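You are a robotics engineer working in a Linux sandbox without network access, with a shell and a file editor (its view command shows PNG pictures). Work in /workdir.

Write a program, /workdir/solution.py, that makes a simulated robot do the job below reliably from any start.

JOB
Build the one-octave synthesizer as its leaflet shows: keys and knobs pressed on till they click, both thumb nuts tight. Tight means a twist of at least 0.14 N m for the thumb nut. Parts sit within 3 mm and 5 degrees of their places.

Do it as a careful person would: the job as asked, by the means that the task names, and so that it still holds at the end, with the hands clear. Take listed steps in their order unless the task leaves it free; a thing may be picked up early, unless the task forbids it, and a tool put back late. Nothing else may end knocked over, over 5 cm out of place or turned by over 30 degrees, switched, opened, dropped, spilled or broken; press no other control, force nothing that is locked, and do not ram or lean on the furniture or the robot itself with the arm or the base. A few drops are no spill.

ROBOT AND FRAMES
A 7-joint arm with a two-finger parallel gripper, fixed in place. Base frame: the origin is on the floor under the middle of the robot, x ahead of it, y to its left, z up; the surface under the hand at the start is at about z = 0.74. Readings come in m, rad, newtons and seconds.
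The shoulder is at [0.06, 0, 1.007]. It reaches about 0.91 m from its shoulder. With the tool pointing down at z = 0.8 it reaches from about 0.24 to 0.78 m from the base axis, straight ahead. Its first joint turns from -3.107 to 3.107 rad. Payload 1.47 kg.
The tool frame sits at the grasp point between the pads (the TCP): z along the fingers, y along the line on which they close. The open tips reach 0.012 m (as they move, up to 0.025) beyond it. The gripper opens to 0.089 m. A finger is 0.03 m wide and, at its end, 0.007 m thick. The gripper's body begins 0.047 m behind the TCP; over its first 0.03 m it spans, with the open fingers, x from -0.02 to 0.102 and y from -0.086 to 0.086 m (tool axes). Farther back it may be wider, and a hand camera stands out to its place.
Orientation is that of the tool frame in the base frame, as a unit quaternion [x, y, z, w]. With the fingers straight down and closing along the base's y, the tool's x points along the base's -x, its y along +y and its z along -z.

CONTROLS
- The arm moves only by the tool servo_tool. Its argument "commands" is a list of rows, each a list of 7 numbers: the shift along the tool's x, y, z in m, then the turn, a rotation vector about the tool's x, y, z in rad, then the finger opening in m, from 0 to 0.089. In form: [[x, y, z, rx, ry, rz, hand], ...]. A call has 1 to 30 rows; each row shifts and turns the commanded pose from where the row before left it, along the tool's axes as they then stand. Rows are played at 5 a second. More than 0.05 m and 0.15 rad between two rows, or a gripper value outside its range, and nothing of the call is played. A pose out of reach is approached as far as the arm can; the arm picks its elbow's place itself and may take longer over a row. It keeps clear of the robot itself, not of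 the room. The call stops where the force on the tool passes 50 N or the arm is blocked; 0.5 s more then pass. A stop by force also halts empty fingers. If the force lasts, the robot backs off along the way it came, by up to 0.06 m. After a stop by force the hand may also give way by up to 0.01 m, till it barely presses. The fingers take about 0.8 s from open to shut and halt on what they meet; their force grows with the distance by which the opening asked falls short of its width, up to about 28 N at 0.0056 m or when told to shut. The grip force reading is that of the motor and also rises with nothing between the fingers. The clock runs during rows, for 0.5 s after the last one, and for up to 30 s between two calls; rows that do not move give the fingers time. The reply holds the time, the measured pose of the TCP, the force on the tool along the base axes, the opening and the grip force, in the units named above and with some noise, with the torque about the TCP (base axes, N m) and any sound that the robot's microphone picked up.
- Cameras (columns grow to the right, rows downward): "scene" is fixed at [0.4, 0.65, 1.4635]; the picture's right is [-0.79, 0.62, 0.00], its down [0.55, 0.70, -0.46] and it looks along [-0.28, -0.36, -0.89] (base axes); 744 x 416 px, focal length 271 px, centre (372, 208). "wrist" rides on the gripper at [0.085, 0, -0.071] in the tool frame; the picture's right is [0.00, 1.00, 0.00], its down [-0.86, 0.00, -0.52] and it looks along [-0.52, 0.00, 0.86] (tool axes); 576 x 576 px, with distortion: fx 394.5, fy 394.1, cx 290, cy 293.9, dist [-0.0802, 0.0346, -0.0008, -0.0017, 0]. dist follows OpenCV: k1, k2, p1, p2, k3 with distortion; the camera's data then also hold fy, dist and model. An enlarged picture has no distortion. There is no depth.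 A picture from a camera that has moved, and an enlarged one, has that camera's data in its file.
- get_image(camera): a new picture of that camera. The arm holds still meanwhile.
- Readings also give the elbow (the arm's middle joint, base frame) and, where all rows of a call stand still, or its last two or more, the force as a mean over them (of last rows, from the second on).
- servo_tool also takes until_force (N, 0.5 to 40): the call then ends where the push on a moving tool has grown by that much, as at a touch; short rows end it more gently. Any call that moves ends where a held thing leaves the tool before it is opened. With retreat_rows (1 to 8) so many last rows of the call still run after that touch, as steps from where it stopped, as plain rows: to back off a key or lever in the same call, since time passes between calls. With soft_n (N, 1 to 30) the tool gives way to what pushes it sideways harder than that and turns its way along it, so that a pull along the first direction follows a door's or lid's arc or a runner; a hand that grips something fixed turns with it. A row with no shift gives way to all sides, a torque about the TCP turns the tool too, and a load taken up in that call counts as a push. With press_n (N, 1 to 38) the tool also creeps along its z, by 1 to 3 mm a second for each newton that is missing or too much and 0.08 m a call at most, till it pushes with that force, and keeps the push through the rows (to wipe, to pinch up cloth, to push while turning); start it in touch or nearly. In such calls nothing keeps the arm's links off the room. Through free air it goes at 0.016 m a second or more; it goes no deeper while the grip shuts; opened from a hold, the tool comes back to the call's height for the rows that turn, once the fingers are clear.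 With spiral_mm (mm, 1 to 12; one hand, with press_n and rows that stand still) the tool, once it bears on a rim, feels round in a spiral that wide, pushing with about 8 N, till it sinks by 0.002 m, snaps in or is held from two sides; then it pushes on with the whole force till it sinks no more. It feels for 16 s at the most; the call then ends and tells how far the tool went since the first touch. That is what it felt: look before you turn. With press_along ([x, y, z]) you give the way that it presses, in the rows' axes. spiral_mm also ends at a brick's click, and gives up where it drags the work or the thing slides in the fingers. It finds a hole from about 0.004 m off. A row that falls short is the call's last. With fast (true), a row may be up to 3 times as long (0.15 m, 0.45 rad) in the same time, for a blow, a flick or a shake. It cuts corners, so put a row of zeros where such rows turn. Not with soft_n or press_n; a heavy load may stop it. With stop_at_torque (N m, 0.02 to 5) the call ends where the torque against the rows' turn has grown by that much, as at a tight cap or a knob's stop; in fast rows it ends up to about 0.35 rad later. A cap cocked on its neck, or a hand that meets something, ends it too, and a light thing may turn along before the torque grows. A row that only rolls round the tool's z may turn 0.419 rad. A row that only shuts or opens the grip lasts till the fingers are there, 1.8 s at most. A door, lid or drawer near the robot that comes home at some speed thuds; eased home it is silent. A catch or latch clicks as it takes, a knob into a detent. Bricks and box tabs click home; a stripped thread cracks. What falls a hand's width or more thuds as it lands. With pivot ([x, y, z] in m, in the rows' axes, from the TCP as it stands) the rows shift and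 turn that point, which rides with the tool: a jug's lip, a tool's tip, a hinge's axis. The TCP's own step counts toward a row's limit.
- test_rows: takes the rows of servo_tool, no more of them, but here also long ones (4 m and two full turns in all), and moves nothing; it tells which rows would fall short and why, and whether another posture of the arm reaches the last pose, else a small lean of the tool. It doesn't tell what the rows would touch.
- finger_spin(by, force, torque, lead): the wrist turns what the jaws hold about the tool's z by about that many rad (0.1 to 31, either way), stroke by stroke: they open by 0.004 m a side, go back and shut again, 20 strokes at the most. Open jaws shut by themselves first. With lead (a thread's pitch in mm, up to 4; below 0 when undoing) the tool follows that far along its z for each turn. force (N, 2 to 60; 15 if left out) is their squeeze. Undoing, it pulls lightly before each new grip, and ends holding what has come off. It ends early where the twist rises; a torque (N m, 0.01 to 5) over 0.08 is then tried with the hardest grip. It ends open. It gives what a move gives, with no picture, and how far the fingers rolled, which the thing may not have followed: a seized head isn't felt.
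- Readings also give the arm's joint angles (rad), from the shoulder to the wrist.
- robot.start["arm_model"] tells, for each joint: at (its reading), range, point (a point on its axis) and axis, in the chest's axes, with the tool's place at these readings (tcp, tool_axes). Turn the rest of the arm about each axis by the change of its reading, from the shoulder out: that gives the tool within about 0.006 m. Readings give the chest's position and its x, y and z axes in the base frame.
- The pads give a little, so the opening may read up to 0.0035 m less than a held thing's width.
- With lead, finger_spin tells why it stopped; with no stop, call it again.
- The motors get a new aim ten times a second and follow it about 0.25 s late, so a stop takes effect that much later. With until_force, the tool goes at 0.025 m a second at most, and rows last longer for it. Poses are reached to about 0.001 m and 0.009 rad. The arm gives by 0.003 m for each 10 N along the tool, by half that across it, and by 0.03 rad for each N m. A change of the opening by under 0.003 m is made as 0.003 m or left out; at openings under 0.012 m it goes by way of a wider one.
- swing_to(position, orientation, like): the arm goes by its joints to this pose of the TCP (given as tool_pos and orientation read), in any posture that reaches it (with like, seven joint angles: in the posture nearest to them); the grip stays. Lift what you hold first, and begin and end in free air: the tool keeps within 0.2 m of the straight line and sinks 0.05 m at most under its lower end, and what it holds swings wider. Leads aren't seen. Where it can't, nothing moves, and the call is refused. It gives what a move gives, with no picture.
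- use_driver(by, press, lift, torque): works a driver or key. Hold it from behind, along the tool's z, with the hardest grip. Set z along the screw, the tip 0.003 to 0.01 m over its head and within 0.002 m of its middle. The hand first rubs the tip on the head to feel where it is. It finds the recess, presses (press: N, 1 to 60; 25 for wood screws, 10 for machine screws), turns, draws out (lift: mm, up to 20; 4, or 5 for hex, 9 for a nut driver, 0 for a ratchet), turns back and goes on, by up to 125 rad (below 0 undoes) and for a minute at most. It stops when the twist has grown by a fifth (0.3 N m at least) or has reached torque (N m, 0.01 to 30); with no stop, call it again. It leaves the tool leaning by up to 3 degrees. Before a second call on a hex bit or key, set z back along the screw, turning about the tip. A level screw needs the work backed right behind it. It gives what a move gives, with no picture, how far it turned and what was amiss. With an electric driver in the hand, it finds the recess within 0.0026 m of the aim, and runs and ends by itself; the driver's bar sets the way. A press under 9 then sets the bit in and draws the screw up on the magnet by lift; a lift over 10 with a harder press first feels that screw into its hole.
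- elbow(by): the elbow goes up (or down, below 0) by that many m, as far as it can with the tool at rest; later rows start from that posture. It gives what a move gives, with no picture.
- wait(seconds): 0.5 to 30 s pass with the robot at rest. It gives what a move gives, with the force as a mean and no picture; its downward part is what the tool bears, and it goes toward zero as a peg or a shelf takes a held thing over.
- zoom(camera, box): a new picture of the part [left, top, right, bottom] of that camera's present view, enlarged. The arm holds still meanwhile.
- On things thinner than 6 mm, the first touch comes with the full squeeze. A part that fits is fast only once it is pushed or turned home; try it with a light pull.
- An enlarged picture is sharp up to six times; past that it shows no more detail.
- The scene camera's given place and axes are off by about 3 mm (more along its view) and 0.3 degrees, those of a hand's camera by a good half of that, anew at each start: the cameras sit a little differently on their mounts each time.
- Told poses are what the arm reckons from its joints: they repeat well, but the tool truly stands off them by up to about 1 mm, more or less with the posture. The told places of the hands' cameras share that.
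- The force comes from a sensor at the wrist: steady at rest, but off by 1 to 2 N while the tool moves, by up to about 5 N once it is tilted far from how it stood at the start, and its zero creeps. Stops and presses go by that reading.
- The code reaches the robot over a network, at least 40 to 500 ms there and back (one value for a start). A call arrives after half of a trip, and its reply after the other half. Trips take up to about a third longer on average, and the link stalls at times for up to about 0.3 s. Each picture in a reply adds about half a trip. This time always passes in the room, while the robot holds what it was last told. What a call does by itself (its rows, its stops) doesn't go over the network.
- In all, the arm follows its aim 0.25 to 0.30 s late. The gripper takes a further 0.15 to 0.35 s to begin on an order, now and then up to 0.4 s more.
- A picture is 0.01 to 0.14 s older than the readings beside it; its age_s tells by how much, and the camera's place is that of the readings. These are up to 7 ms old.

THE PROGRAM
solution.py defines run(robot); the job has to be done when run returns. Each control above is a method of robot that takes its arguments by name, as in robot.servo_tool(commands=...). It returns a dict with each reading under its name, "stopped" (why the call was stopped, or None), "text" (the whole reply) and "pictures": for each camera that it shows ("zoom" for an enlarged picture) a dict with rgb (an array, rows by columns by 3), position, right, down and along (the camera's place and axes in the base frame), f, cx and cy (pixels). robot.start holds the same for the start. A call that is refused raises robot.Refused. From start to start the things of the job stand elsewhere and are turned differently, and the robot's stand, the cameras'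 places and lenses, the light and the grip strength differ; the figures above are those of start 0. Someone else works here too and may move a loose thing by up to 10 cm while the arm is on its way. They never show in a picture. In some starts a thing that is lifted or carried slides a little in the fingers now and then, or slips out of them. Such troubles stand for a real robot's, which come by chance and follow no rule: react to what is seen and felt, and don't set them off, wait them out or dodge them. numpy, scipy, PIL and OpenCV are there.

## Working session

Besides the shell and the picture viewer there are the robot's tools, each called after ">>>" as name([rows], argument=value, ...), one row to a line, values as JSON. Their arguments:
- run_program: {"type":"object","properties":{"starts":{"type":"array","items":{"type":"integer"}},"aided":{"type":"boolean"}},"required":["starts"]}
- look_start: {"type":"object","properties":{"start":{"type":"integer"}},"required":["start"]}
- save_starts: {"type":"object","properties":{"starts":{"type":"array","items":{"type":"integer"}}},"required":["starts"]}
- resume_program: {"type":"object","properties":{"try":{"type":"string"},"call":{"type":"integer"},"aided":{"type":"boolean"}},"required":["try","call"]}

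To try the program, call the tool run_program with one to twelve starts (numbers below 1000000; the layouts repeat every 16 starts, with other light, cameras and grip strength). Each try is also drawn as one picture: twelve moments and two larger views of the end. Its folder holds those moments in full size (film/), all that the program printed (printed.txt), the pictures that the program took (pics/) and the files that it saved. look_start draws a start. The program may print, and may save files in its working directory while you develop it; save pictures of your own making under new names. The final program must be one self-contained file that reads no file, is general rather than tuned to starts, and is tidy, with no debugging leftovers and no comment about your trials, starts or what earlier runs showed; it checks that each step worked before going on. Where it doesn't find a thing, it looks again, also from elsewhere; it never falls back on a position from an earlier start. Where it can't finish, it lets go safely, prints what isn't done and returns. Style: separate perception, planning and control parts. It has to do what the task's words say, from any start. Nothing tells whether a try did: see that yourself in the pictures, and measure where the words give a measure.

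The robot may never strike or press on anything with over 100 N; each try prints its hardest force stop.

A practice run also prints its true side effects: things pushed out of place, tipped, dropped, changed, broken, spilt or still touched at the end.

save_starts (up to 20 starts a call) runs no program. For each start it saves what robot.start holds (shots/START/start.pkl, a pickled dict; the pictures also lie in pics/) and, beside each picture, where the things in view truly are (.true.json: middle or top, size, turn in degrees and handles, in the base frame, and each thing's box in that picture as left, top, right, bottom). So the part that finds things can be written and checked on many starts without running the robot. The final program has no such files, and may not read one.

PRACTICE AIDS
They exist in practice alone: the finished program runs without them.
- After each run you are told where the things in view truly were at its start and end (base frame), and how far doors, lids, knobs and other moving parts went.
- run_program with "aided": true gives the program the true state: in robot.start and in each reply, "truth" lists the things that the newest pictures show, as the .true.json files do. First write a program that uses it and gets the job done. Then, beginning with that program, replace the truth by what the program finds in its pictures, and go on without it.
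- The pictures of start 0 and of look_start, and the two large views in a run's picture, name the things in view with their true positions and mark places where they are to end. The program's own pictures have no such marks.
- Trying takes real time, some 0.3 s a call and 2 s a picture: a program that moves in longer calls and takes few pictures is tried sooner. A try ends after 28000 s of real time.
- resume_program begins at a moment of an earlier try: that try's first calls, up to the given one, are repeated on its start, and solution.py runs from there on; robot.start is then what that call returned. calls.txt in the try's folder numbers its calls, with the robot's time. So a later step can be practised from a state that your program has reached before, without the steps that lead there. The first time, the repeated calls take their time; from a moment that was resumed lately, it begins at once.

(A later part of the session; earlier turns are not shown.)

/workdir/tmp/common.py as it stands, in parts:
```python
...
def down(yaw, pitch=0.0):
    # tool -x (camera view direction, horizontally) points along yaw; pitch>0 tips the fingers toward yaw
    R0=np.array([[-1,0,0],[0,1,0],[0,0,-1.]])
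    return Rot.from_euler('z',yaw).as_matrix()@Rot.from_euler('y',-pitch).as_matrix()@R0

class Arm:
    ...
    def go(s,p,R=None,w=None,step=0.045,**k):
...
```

>>> run_program(starts=[0], aided=true)

```text
start 0: the program ran to its end; ended at 8 s after 6 calls; force stops 0; side effects: none; picture: runs/002_start0/film.png
truly, at the start (base frame, m): knob panel middle [0.607, 0.066, 0.746], turned -45.0 degrees; black piano key middle [0.47, 0.176, 0.746], turned 155.0 degrees; black piano key middle [0.521, 0.247, 0.746], turned -167.0 degrees; black piano key middle [0.554, 0.316, 0.746], turned -115.0 degrees; black piano key middle [0.768, 0.143, 0.746], turned 33.0 degrees; black piano key middle [0.348, 0.176, 0.746], turned -66.0 degrees; white cf piano key middle [0.062, 0.656, 0.749], turned -86.0 degrees; white dga piano key middle [0.071, 0.537, 0.749], turned 149.0 degrees; white eb piano key middle [0.188, 0.439, 0.749], turned -56.0 degrees; white cf piano key middle [-0.038, 0.544, 0.749], turned -50.0 degrees; white dga piano key middle [0.169, 0.725, 0.749], turned 49.0 degrees; white dga piano key middle [0.333, 0.592, 0.749], turned -160.0 degrees; white eb piano key middle [0.249, 0.668, 0.749], turned -51.0 degrees; white end piano key middle [0.111, 0.474, 0.749], turned -65.0 degrees; thumb nut middle [0.205, 0.294, 0.747], turned -45.0 degrees; thumb nut middle [0.182, 0.538, 0.747], turned -133.0 degrees
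truly, at the end (base frame, m): knob panel middle [0.607, 0.066, 0.746], turned -45.0 degrees; black piano key middle [0.47, 0.176, 0.746], turned 155.0 degrees; black piano key middle [0.521, 0.247, 0.746], turned -167.0 degrees; black piano key middle [0.554, 0.316, 0.746], turned -115.0 degrees; black piano key middle [0.768, 0.143, 0.746], turned 33.0 degrees; black piano key middle [0.348, 0.176, 0.746], turned -66.0 degrees; white cf piano key middle [0.062, 0.656, 0.749], turned -86.0 degrees; white dga piano key middle [0.071, 0.537, 0.749], turned 149.0 degrees; white eb piano key middle [0.188, 0.439, 0.749], turned -56.0 degrees; white cf piano key middle [-0.038, 0.544, 0.749], turned -50.0 degrees; white dga piano key middle [0.169, 0.725, 0.749], turned 49.0 degrees; white dga piano key middle [0.333, 0.592, 0.749], turned -160.0 degrees; white eb piano key middle [0.249, 0.668, 0.749], turned -51.0 degrees; white end piano key middle [0.111, 0.474, 0.749], turned -65.0 degrees; thumb nut middle [0.205, 0.294, 0.747], turned -45.0 degrees; thumb nut middle [0.182, 0.538, 0.747], turned -133.0 degrees
.018], 'yaw': 149.0, 'tilt': 0, 'foot_top_z': [0.74, 0.758]}, {'name': 'white eb piano key', 'centre': [0.188, 0.439, 0.749], 'size': [0.022, 0.115, 0.018], 'yaw': -56.0, 'tilt': 0, 'foot_top_z': [0.74, 0.758]}, {'name': 'white cf piano key', 'centre': [-0.038, 0.544, 0.749], 'size': [0.022, 0.115, 0.018], 'yaw': -50.0, 'tilt': 0, 'foot_top_z': [0.74, 0.758]}, {'name': 'white dga piano key', 'centre': [0.169, 0.725, 0.749], 'size': [0.022, 0.115, 0.018], 'yaw': 49.0, 'tilt': 0, 'foot_top_z': [0.74, 0.758]}, {'name': 'white dga piano key', 'centre': [0.333, 0.592, 0.749], 'size': [0.022, 0.115, 0.018], 'yaw': -160.0, 'tilt': 0, 'foot_top_z': [0.74, 0.758]}, {'name':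 'white eb piano key', 'centre': [0.249, 0.668, 0.749], 'size': [0.022, 0.115, 0.018], 'yaw': -51.0, 'tilt': 0, 'foot_top_z': [0.74, 0.758]}, {'name': 'white end piano key', 'centre': [0.111, 0.474, 0.749], 'size': [0.022, 0.115, 0.018], 'yaw': -65.0, 'tilt': 0, 'foot_top_z': [0.74, 0.758]}, {'name': 'thumb nut', 'centre': [0.205, 0.294, 0.747], 'size': [0.021, 0.02, 0.015], 'yaw': -45.0, 'tilt': 0, 'foot_top_z': [0.74, 0.755]}, {'name': 'thumb nut', 'centre': [0.182, 0.538, 0.747], 'size': [0.021, 0.02, 0.015], 'yaw': -133.0, 'tilt': 0, 'foot_top_z': [0.74, 0.755]}]
go [0.3007 0.2584 1.04  ] -> [0.3002, 0.2582, 1.0396] None [0.3, 0.6, -0.2] 0.0889 [1.276, -0.904, -0.387, 2.674, -0.449, 0.862, -2.848]
t: 2.5
tool_pos: [0.3002, 0.2582, 1.0396]
orientation: [-0.409, 0.878, 0.106, 0.223]
ft_force: [0.3, 0.6, -0.2]
moment: [-0.06, 0.0, -0.02]
width: 0.0889
grip_force: 0.0
joint angles: [1.276, -0.904, -0.387, 2.674, -0.449, 0.862, -2.848]
elbow: [0.0211, -0.1967, 1.2261]
joints allow a turn about the tool's z of: [5.411, -0.698]
chest position: [0.0001, 0.0, 1.007]
chest axes: [[1.0, 0.0, 0.0], [0.0, 1.0, 0.0], [0.0, 0.0, 1.0]]
dict_keys(['stopped', 'text', 't', 'tool_pos', 'orientation', 'ft_force', 'moment', 'width', 'grip_force', 'joint angles', 'elbow', "joints allow a turn about the tool's z of", 'chest position', 'chest axes', 'truth', 'pictures']) dict_keys([])
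taken
1.46 times; it has an f, cx and cy of its own {'position': array([0.231 , 0.1752, 1.0617]), 'right': array([-0.7669,  0.6417, -0.0019]), 'down': array([0.3226, 0.3882, 0.8633]), 'along': array([ 0.5548,  0.6614, -0.5047]), 'f': 575.9, 'cx': 286.7, 'cy': 370.8, 'age_s': 0.043, 'rgb': (576, 576, 3)}
go [0.365 0.335 0.89 ] -> [0.3655, 0.3346, 0.8906] None [-0.5, -0.3, 0.0] 0.0889 [3.054, -0.661, -1.986, 1.765, -0.508, 1.534, -2.775]
```

```bash
cd /workdir && ls -R runs/002_start0 && cat runs/002_start0/calls.txt && head -c 600 runs/002_start0/printed.txt
```

```text
runs/002_start0:
calls.txt
film
film.png
pics
printed.txt
solution.py

runs/002_start0/film:
00_0s.png
01_0s.png
02_0s.png
03_7s.png
04_7s.png
05_7s.png
06_7s.png
07_7s.png
08_7s.png
09_8s.png
10_8s.png
11_8s.png

runs/002_start0/pics:
000_scene.json
000_scene.png
000_wrist.json
000_wrist.png
002_wrist.json
002_wrist.png
003_zoom.json
003_zoom.png
006_wrist.json
006_wrist.png
007_zoom.json
007_zoom.png
1 2.5 s servo_tool
2 2.8 s get_image
3 3.4 s zoom
4 7.0 s servo_tool
5 7.4 s get_image
6 7.9 s zoom
[{'name': 'knob panel', 'centre': [0.607, 0.066, 0.746], 'size': [0.235, 0.056, 0.012], 'yaw': -45.0, 'tilt': 0, 'foot_top_z': [0.74, 0.752]}, {'name': 'black piano key', 'centre': [0.47, 0.176, 0.746], 'size': [0.012, 0.072, 0.028], 'yaw': 155.0, 'tilt': 90, 'foot_top_z': [0.74, 0.752]}, {'name': 'black piano key', 'centre': [0.521, 0.247, 0.746], 'size': [0.012, 0.072, 0.028], 'yaw': -167.0, 'tilt': 90, 'foot_top_z': [0.74, 0.752]}, {'name': 'black piano key', 'centre': [0.554, 0.316, 0.746], 'size': [0.012, 0.072, 0.028], 'yaw': -115.0, 'tilt': 90, 'foot_top_z': [0.74, 0.752]}, {'name': 'bl
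```

View /workdir/runs/002_start0/film.png

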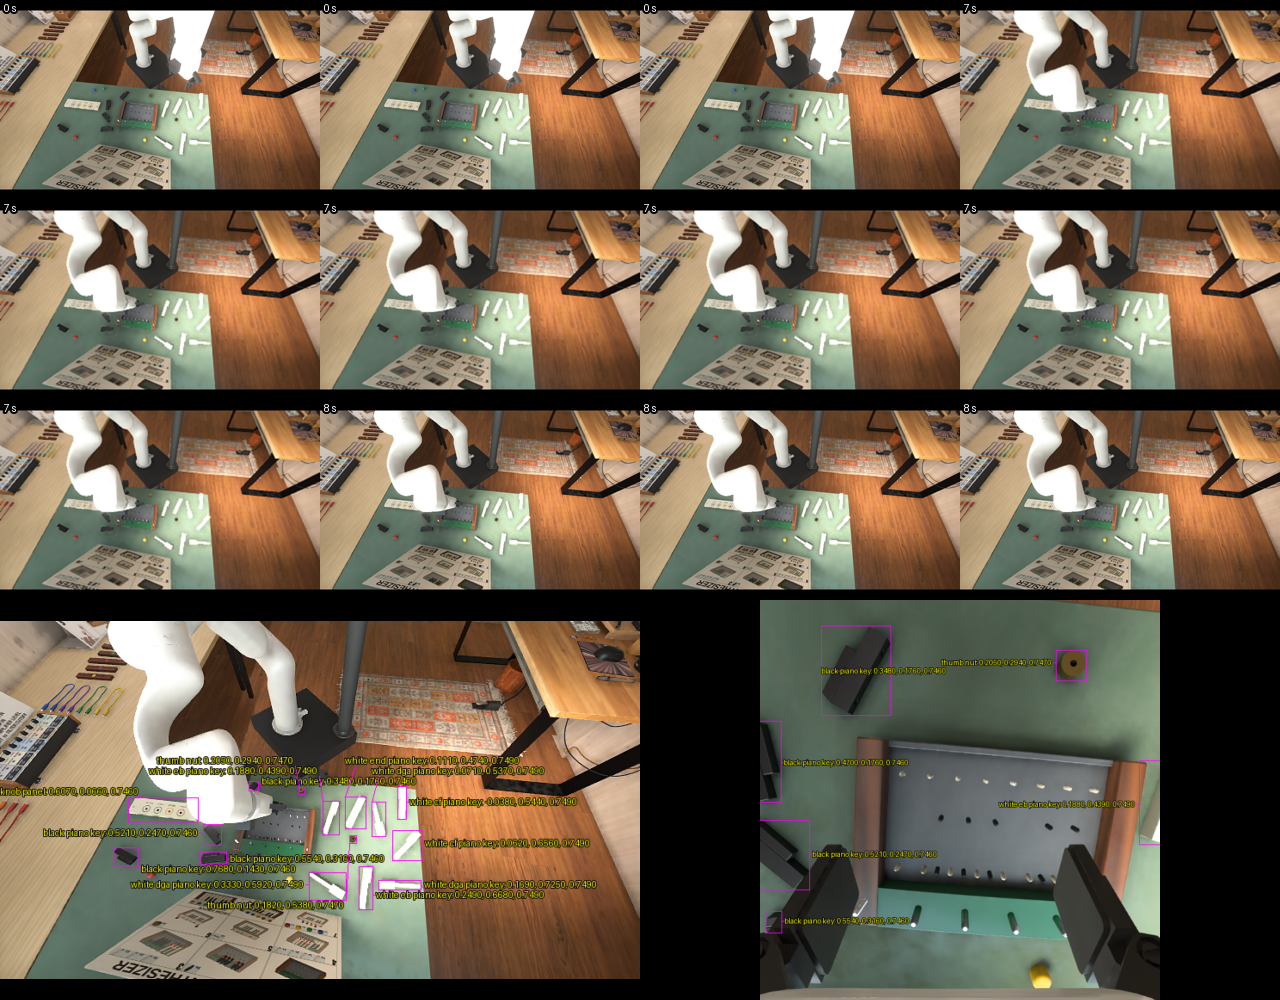

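View /workdir/runs/002_start0/pics/002_wrist.png

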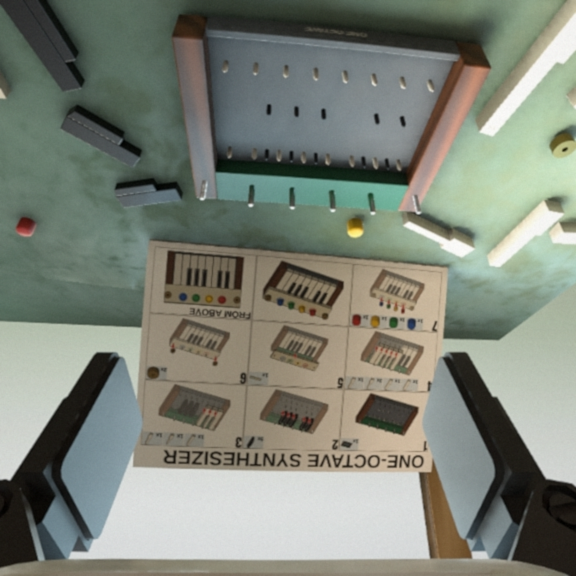

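View /workdir/runs/002_start0/pics/007_zoom.png

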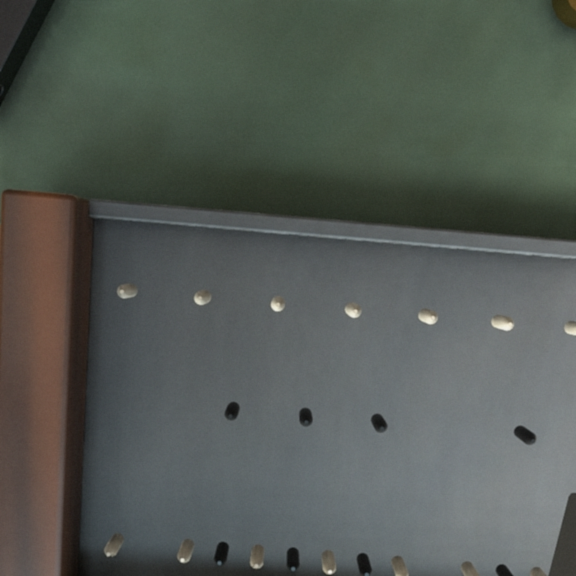

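```bash
cd /workdir && cat tmp/common.py > solution.py
cat >> solution.py <<'EOF'
def run(robot):
    a=Arm(robot)
    yaw=np.radians(50)
    f=np.array([np.cos(yaw),np.sin(yaw),0])
    c=np.array([0.365,0.335,0.74])
    a.go(c-0.1*f+[0,0,0.3],down(yaw,0.5))
    for (cx,cy) in [(388,418),(292,418),(188,418),(392,356),(298,354),(196,350),(398,298),(302,290),(202,284)]:
        r=robot.zoom(camera='wrist',box=[cx-56,cy-56,cx+56,cy+56])
    r=robot.zoom(camera='wrist',box=[130,200,460,530])
    r=robot.zoom(camera='wrist',box=[160,0,330,220])
    r=robot.zoom(camera='wrist',box=[330,10,500,230])
    r=robot.zoom(camera='wrist',box=[50,80,200,230])
    r=robot.zoom(camera='wrist',box=[330,170,480,280])
EOF
```

```text
(no output)
```

>>> run_program(starts=[0], aided=true)

```text
start 0: the program ran to its end; ended at 10 s after 15 calls; force stops 0; side effects: none; picture: runs/003_start0/film.png
truly, at the start (base frame, m): knob panel middle [0.607, 0.066, 0.746], turned -45.0 degrees; black piano key middle [0.47, 0.176, 0.746], turned 155.0 degrees; black piano key middle [0.521, 0.247, 0.746], turned -167.0 degrees; black piano key middle [0.554, 0.316, 0.746], turned -115.0 degrees; black piano key middle [0.768, 0.143, 0.746], turned 33.0 degrees; black piano key middle [0.348, 0.176, 0.746], turned -66.0 degrees; white cf piano key middle [0.062, 0.656, 0.749], turned -86.0 degrees; white dga piano key middle [0.071, 0.537, 0.749], turned 149.0 degrees; white eb piano key middle [0.188, 0.439, 0.749], turned -56.0 degrees; white cf piano key middle [-0.038, 0.544, 0.749], turned -50.0 degrees; white dga piano key middle [0.169, 0.725, 0.749], turned 49.0 degrees; white dga piano key middle [0.333, 0.592, 0.749], turned -160.0 degrees; white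 eb piano key middle [0.249, 0.668, 0.749], turned -51.0 degrees; white end piano key middle [0.111, 0.474, 0.749], turned -65.0 degrees; thumb nut middle [0.205, 0.294, 0.747], turned -45.0 degrees; thumb nut middle [0.182, 0.538, 0.747], turned -133.0 degrees
truly, at the end (base frame, m): knob panel middle [0.607, 0.066, 0.746], turned -45.0 degrees; black piano key middle [0.47, 0.176, 0.746], turned 155.0 degrees; black piano key middle [0.521, 0.247, 0.746], turned -167.0 degrees; black piano key middle [0.554, 0.316, 0.746], turned -115.0 degrees; black piano key middle [0.768, 0.143, 0.746], turned 33.0 degrees; black piano key middle [0.348, 0.176, 0.746], turned -66.0 degrees; white cf piano key middle [0.062, 0.656, 0.749], turned -86.0 degrees; white dga piano key middle [0.071, 0.537, 0.749], turned 149.0 degrees; white eb piano key middle [0.188, 0.439, 0.749], turned -56.0 degrees; white cf piano key middle [-0.038, 0.544, 0.749], turned -50.0 degrees; white dga piano key middle [0.169, 0.725, 0.749], turned 49.0 degrees; white dga piano key middle [0.333, 0.592, 0.749], turned -160.0 degrees; white eb piano key middle [0.249, 0.668, 0.749], turned -51.0 degrees; white end piano key middle [0.111, 0.474, 0.749], turned -65.0 degrees; thumb nut middle [0.205, 0.294, 0.747], turned -45.0 degrees; thumb nut middle [0.182, 0.538, 0.747], turned -133.0 degrees
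go [0.3007 0.2584 1.04  ] -> [0.3002, 0.2582, 1.0396] None [0.3, 0.6, -0.2] 0.0889 [1.276, -0.904, -0.387, 2.674, -0.449, 0.862, -2.848]
```

```bash
cd /workdir && ls runs/003_start0/pics && python3 -c "
import cv2,glob,numpy as np
fs=sorted(glob.glob('runs/003_start0/pics/*zoom.png'))
ims=[cv2.imread(f)[::-1,::-1] for f in fs]
cv2.imwrite('tmp/l1.png',np.vstack([np.hstack(ims[0:3]),np.hstack(ims[3:6])]))
cv2.imwrite('tmp/l2.png',np.vstack([np.hstack(ims[6:9])]))
cv2.imwrite('tmp/l3.png',np.vstack([np.hstack([ims[11],ims[10]]),np.hstack(ims[12:14])]))
"
```

```text
000_scene.json
000_scene.png
000_wrist.json
000_wrist.png
002_zoom.json
002_zoom.png
003_zoom.json
003_zoom.png
004_zoom.json
004_zoom.png
005_zoom.json
005_zoom.png
006_zoom.json
006_zoom.png
007_zoom.json
007_zoom.png
009_zoom.json
009_zoom.png
010_zoom.json
010_zoom.png
011_zoom.json
011_zoom.png
012_zoom.json
012_zoom.png
013_zoom.json
013_zoom.png
014_zoom.json
014_zoom.png
015_zoom.json
015_zoom.png
016_zoom.json
016_zoom.png
```

View /workdir/tmp/l1.png

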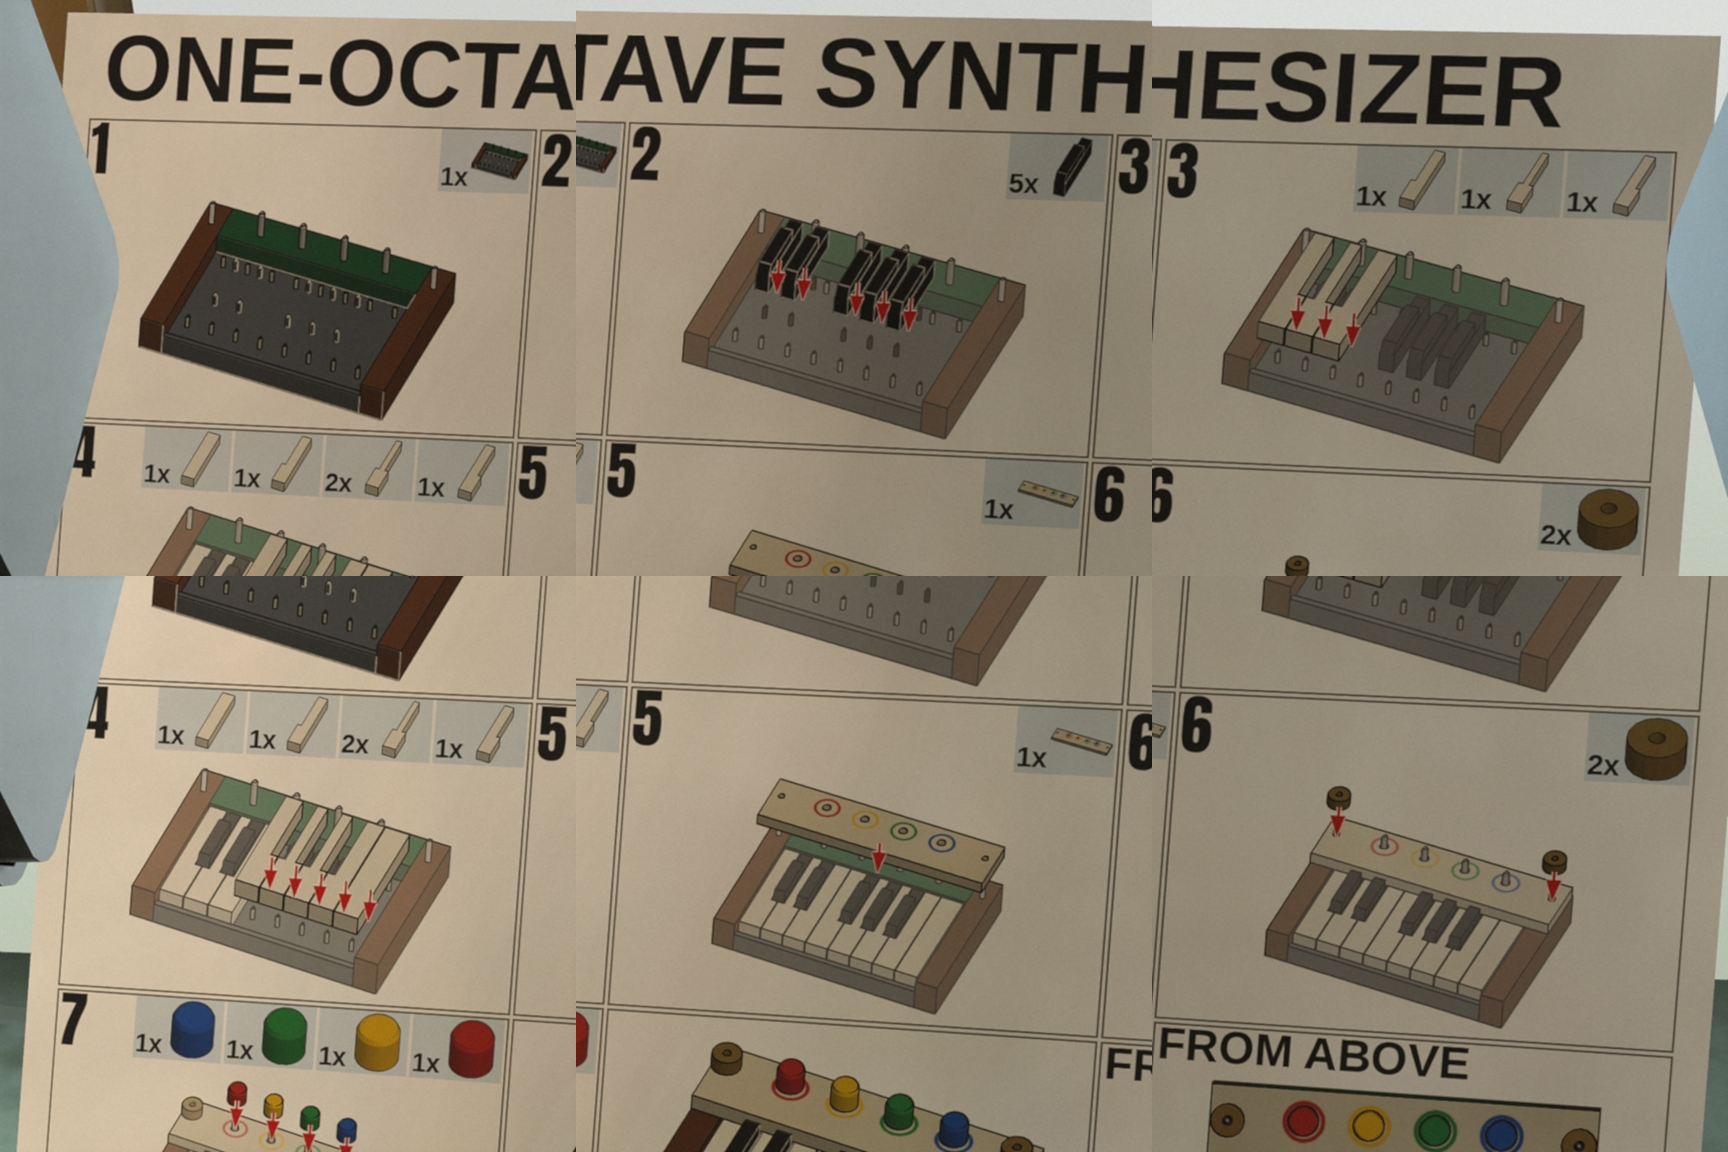

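View /workdir/tmp/l2.png

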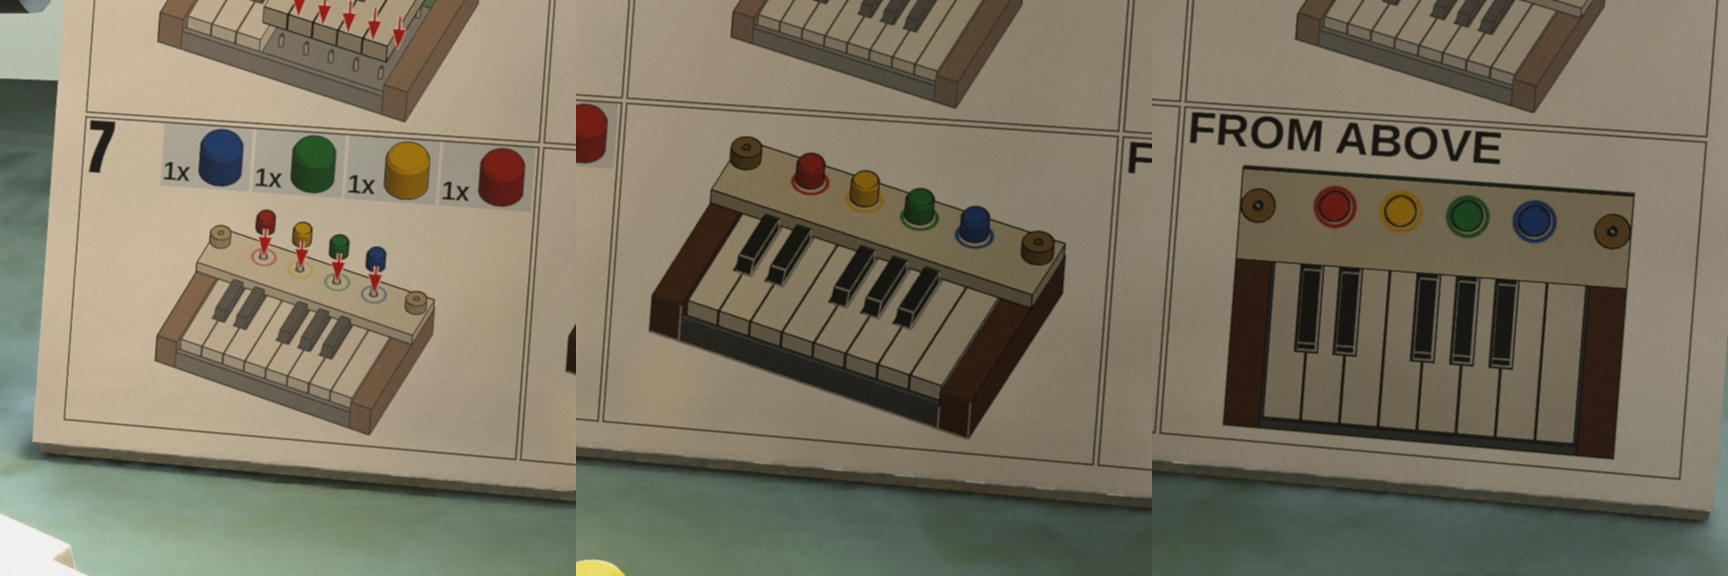

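View /workdir/tmp/l3.png

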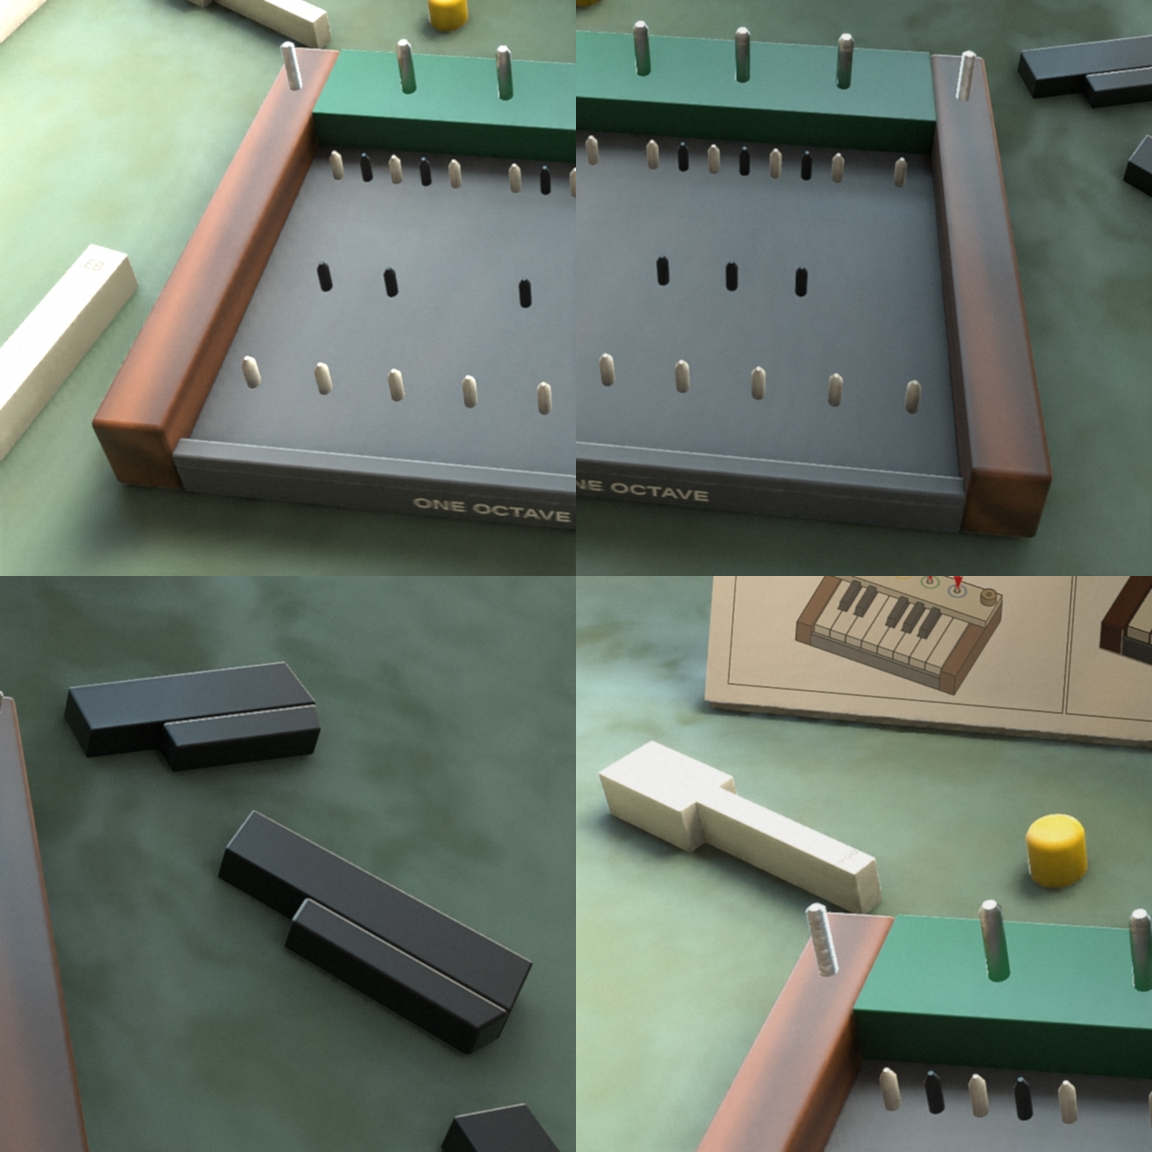

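```bash
cd /workdir
cat > tmp/common.py <<'EOF'
import numpy as np, cv2, pickle, time
from scipy.spatial.transform import Rotation as Rot
np.set_printoptions(precision=4,suppress=True,linewidth=200)
def pose(r):
    return np.array(r['tool_pos'],float), Rot.from_quat(r['orientation']).as_matrix()
def down(yaw, pitch=0.0):
    # tool +x (camera side) points along yaw; pitch>0 swings the fingers toward +x (camera side rises)
    R0=np.array([[1,0,0],[0,-1,0],[0,0,-1.]])
    return Rot.from_euler('z',yaw).as_matrix()@R0@Rot.from_euler('y',pitch).as_matrix()
class Kin:
    def __init__(s,start):
        m=start['arm_model']; s.at=np.array(m['at']); s.rng=np.array(m['range'])
        o=np.array(start['chest position'])
        s.pt=np.array(m['point'])+o; s.ax=np.array(m['axis']); s.ax/=np.linalg.norm(s.ax,axis=1)[:,None]
        s.p=np.array(m['tcp'])+o; s.R=np.array(m['tool_axes']).T
    def fk(s,q):
        R=np.eye(3);t=np.zeros(3);P=[];A=[]
        for i in range(7):
            P.append(R@s.pt[i]+t);A.append(R@s.ax[i])
            Ri=cv2.Rodrigues(s.ax[i]*(q[i]-s.at[i]))[0]
            t=t+R@(s.pt[i]-Ri@s.pt[i]);R=R@Ri
        return R@s.p+t,R@s.R,np.array(P),np.array(A)
    def ik(s,p,R):
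        az=np.arctan2(p[1],p[0]-0.06); yaw=np.arctan2(R[1,0],R[0,0])
        q=np.array([az,0.1,0,1.3,0,1.2,np.clip((az-yaw+np.pi)%(2*np.pi)-np.pi,-3,3)])
        for it in range(100):
            pp,RR,P,A=s.fk(q)
            e=np.r_[p-pp,0.3*Rot.from_matrix(R@RR.T).as_rotvec()]
            J=np.vstack([np.cross(A,pp-P).T,0.3*A.T])
            if np.linalg.norm(e)<1e-4: return q
            q=np.clip(q+J.T@np.linalg.solve(J@J.T+1e-3*np.eye(6),e),s.rng[:,0]+.03,s.rng[:,1]-.03)
        return None
CAM=np.array([0.085,0,-0.071]); TILT=np.arcsin(0.5184)
class Arm:
    def __init__(s,robot):
        s.robot=robot; s.r=robot.start; s.p,s.R=pose(s.r); s.w=s.r['width']; s.kin=Kin(robot.start); s.log=[]
    def rows(s,p,R,w=None,step=0.045,turn=0.14):
        w=s.w if w is None else w
        rv=Rot.from_matrix(s.R.T@R).as_rotvec()
        n=int(max(1,np.ceil(np.linalg.norm(p-s.p)/step),np.ceil(np.linalg.norm(rv)/turn)))
        out=[];Rc=s.R.copy()
        for i in range(n):
            out.append([*(Rc.T@(p-s.p)/n),*(rv/n),min(w,0.089)])
            Rc=Rc@Rot.from_rotvec(rv/n).as_matrix()
        return out
    def rep(s,tag,p=None,R=None):
        s.p,s.R=pose(s.r)
        e='' if p is None else 'err mm %s mrad %s'%(np.round(1000*(s.p-p),1),np.round(1000*Rot.from_matrix(s.R@R.T).as_rotvec(),1))
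        extra={k:v for k,v in s.r.items() if k not in('stopped', 'text', 't', 'tool_pos', 'orientation', 'ft_force', 'moment', 'width', 'grip_force', 'joint angles', 'elbow', "joints allow a turn about the tool's z of", 'chest position', 'chest axes', 'truth', 'pictures')}
        print(tag,'t',s.r['t'],s.r['tool_pos'],e,s.r['stopped'],'F',s.r['ft_force'],'M',s.r['moment'],'w',s.r['width'],s.r['grip_force'],extra or '')
    def go(s,p,R=None,w=None,step=0.045,still=0,**k):
        p=np.array(p,float); R=s.R if R is None else R
        rows=s.rows(p,R,w,step)
        rows+=[[0,0,0,0,0,0,rows[-1][6]]]*still
        for i in range(0,len(rows),30):
            s.r=s.robot.servo_tool(commands=[[float(x) for x in r] for r in rows[i:i+30]],**k)
        if w is not None: s.w=w
        s.rep('go',p,R)
        return s.r
    def grip(s,w):
        s.w=w; s.r=s.robot.servo_tool(commands=[[0,0,0,0,0,0,float(w)]]); s.rep('grip')
    def swing(s,p,R):
        q=s.kin.ik(np.array(p),R)
        k={} if q is None else dict(like=[float(x) for x in q])
        s.r=s.robot.swing_to(position=[float(x) for x in p],orientation=[float(x) for x in Rot.from_matrix(R).as_quat()],**k)
        s.rep('swing',np.array(p),R); print('   q',q,s.r['joint angles'])
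    def view(s,target,dist,yaw,pitch):
        R=down(yaw,pitch); along=R@np.array([-np.sin(TILT),0,np.cos(TILT)])
        s.swing(np.array(target)-dist*along-R@CAM,R)
    def shot(s,tag,box=None,cam='wrist'):
        r=s.robot.get_image(camera=cam) if box is None else s.robot.zoom(camera=cam,box=[int(b) for b in box])
        pic=list(r['pictures'].values())[0]
        s.log.append(dict(tag=tag,pic=pic,box=box,r={k:v for k,v in r.items() if k!='pictures'}))
        return pic
    def save(s):
        pickle.dump(s.log,open('log.pkl','wb'))
EOF
cat tmp/common.py > solution.py
cat >> solution.py <<'EOF'
def run(robot):
    a=Arm(robot)
    D=np.radians
    c=np.array([0.356,0.332,0.76])
    try:
        for i,(yaw,pitch,dist) in enumerate([(45,TILT,0.27),(45,0.1,0.3),(135,0,0.3),(-45,0,0.3),(200,-0.15,0.3),(-110,-0.15,0.3)]):
            a.view(c,dist,D(yaw),pitch)
            a.shot(f'case{i}')
            for bx in ([110,110,290,290],[290,110,470,290],[110,280,290,460],[290,280,470,460]):
                a.shot(f'case{i}z',bx)
        # fingers
        for w in (0.07,0.056,0.04,0.03,0.022,0.012,0.0):
            a.grip(w); a.shot(f'finger{w}')
        p=np.array([0.42,0.12,0.79]); R=down(D(20))
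        a.swing(p+[0,0,0.1],R)
        for w in (0.0,0.012,0.022,0.035,0.056,0.072,0.089):
            a.go(p-[0,0,0.01],R,w,still=4)
            a.go(p-[0,0,0.045],R,step=0.002,until_force=3)
            a.r=robot.wait(seconds=0.5); a.rep('wait')
        a.go(p,R)
        for i in range(3): a.go(p,R)
        for i in range(3): a.go(a.p+[0.0003,0,0],R)
        for i in range(3): 
            a.r=robot.servo_tool(commands=[[0,0,0,0,0,0,0.089]]); a.rep('zero',p,R)
    finally:
        a.save()
EOF
```

```text
(no output)
```

>>> run_program(starts=[0], aided=true)

```text
start 0: the program ran to its end; ended at 115 s after 82 calls; force stops 0; side effects: none; picture: runs/004_start0/film.png
truly, at the start (base frame, m): knob panel middle [0.607, 0.066, 0.746], turned -45.0 degrees; black piano key middle [0.47, 0.176, 0.746], turned 155.0 degrees; black piano key middle [0.521, 0.247, 0.746], turned -167.0 degrees; black piano key middle [0.554, 0.316, 0.746], turned -115.0 degrees; black piano key middle [0.768, 0.143, 0.746], turned 33.0 degrees; black piano key middle [0.348, 0.176, 0.746], turned -66.0 degrees; white cf piano key middle [0.062, 0.656, 0.749], turned -86.0 degrees; white dga piano key middle [0.071, 0.537, 0.749], turned 149.0 degrees; white eb piano key middle [0.188, 0.439, 0.749], turned -56.0 degrees; white cf piano key middle [-0.038, 0.544, 0.749], turned -50.0 degrees; white dga piano key middle [0.169, 0.725, 0.749], turned 49.0 degrees; white dga piano key middle [0.333, 0.592, 0.749], turned -160.0 degrees; white eb piano key middle [0.249, 0.668, 0.749], turned -51.0 degrees; white end piano key middle [0.111, 0.474, 0.749], turned -65.0 degrees; thumb nut middle [0.205, 0.294, 0.747], turned -45.0 degrees; thumb nut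 middle [0.182, 0.538, 0.747], turned -133.0 degrees
truly, at the end (base frame, m): knob panel middle [0.607, 0.066, 0.746], turned -45.0 degrees; black piano key middle [0.47, 0.176, 0.746], turned 155.0 degrees; black piano key middle [0.521, 0.247, 0.746], turned -167.0 degrees; black piano key middle [0.554, 0.316, 0.746], turned -115.0 degrees; black piano key middle [0.768, 0.143, 0.746], turned 33.0 degrees; black piano key middle [0.348, 0.176, 0.746], turned -66.0 degrees; white cf piano key middle [0.062, 0.656, 0.749], turned -86.0 degrees; white dga piano key middle [0.071, 0.537, 0.749], turned 149.0 degrees; white eb piano key middle [0.188, 0.439, 0.749], turned -56.0 degrees; white cf piano key middle [-0.038, 0.544, 0.749], turned -50.0 degrees; white dga piano key middle [0.169, 0.725, 0.749], turned 49.0 degrees; white dga piano key middle [0.333, 0.592, 0.749], turned -160.0 degrees; white eb piano key middle [0.249, 0.668, 0.749], turned -51.0 degrees; white end piano key middle [0.111, 0.474, 0.749], turned -65.0 degrees; thumb nut middle [0.205, 0.294, 0.747], turned -45.0 degrees; thumb nut middle [0.182, 0.538, 0.747], turned -133.0 degrees
d pose now lies on the row's line, as far along as the tool got"}
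wait t 96.5 [0.4203, 0.1205, 0.7579]  None F [-0.4, -0.1, -0.1] M [0.01, -0.05, 0.01] w 0.0722 0.1 {'mean force': [-0.35, -0.06, 0.0]}
go t 98.4 [0.4194, 0.1196, 0.7802] err mm [-0.6 -0.4  0.2] mrad [ 0.   0.  -5.3] None F [-0.3, 0.2, -0.2] M [-0.02, -0.04, 0.01] w 0.0889 0.1 {'mean force': [-0.41, 0.11, -0.24]}
go t 102.4 [0.4198, 0.1198, 0.7525] err mm [-0.2 -0.2  7.5] mrad [-0.3  2.   2.6] stopped in row 16: the force on the tool changed by as much as was asked; the commanded pose now lies on the row's line, as far along as the tool got F [-0.1, 0.1, -0.5] M [-0.01, -0.02, 0.01] w 0.0889 0.1 {'stopped in row 16': "the force on the tool changed by as much as was asked; the commanded pose now lies on the row's line, as far along as the tool got"}
wait t 103.8 [0.4198, 0.1198, 0.7525]  None F [-0.1, 0.1, -0.5] M [-0.01, -0.01, 0.01] w 0.0889 0.1 {'mean force': [-0.12, 0.15, -0.46]}
go t 104.9 [0.4194, 0.1201, 0.7896] err mm [-0.6  0.1 -0.4] mrad [ 0.3 -2.   2.9] None F [-0.5, 0.0, -0.1] M [0.0, -0.06, 0.02] w 0.0889 0.1 
go t 105.9 [0.4206, 0.1197, 0.7906] err mm [ 0.6 -0.3  0.6] mrad [ 0.   0.  -5.3] None F [-0.6, -0.1, -0.2] M [0.02, -0.08, 0.01] w 0.0889 0.0 
go t 107.0 [0.4195, 0.1203, 0.7892] err mm [-0.5  0.3 -0.8] mrad [-0.3  2.   2.6] None F [-0.6, 0.1, -0.2] M [-0.02, -0.09, 0.01] w 0.0889 0.1 
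go t 108.1 [0.4205, 0.1198, 0.7906] err mm [ 0.5 -0.2  0.6] mrad [0.  0.  2.6] None F [-0.7, 0.0, -0.3] M [0.0, -0.1, 0.01] w 0.0889 0.0 
go t 109.2 [0.4204, 0.1198, 0.7905] err mm [-0.4  0.  -0.1] mrad [-0.3  2.  -5.3] None F [-0.7, 0.4, -0.5] M [-0.05, -0.1, 0.01] w 0.0889 0.0 
go t 110.5 [0.4204, 0.1198, 0.7905] err mm [-0.3  0.   0. ] mrad [-0.3  2.   2.6] None F [-0.5, 0.2, -0.2] M [-0.03, -0.07, 0.01] w 0.0889 0.1 
go t 111.6 [0.4204, 0.1198, 0.7905] err mm [-0.3  0.   0. ] mrad [-0.3  2.   2.6] None F [-0.6, 0.2, -0.2] M [-0.03, -0.08, 0.01] w 0.0889 0.1 
zero t 112.7 [0.4204, 0.1198, 0.7905] err mm [ 0.4 -0.2  0.5] mrad [-0.3  2.   2.6] None F [-0.6, 0.0, -0.2] M [0.0, -0.08, 0.01] w 0.0889 0.1 {'mean force': [-0.55, 0.1, -0.19]}
zero t 113.8 [0.4204, 0.1198, 0.7905] err mm [ 0.4 -0.2  0.5] mrad [-0.3  2.   2.6] None F [-0.6, 0.1, -0.2] M [-0.02, -0.08, 0.01] w 0.0889 0.2 {'mean force': [-0.55, 0.09, -0.18]}
zero t 114.8 [0.4204, 0.1198, 0.7905] err mm [ 0.4 -0.2  0.5] mrad [0.  0.  2.6] None F [-0.6, 0.1, -0.2] M [-0.02, -0.07, 0.01] w 0.0889 0.1 {'mean force': [-0.55, 0.08, -0.19]}
```

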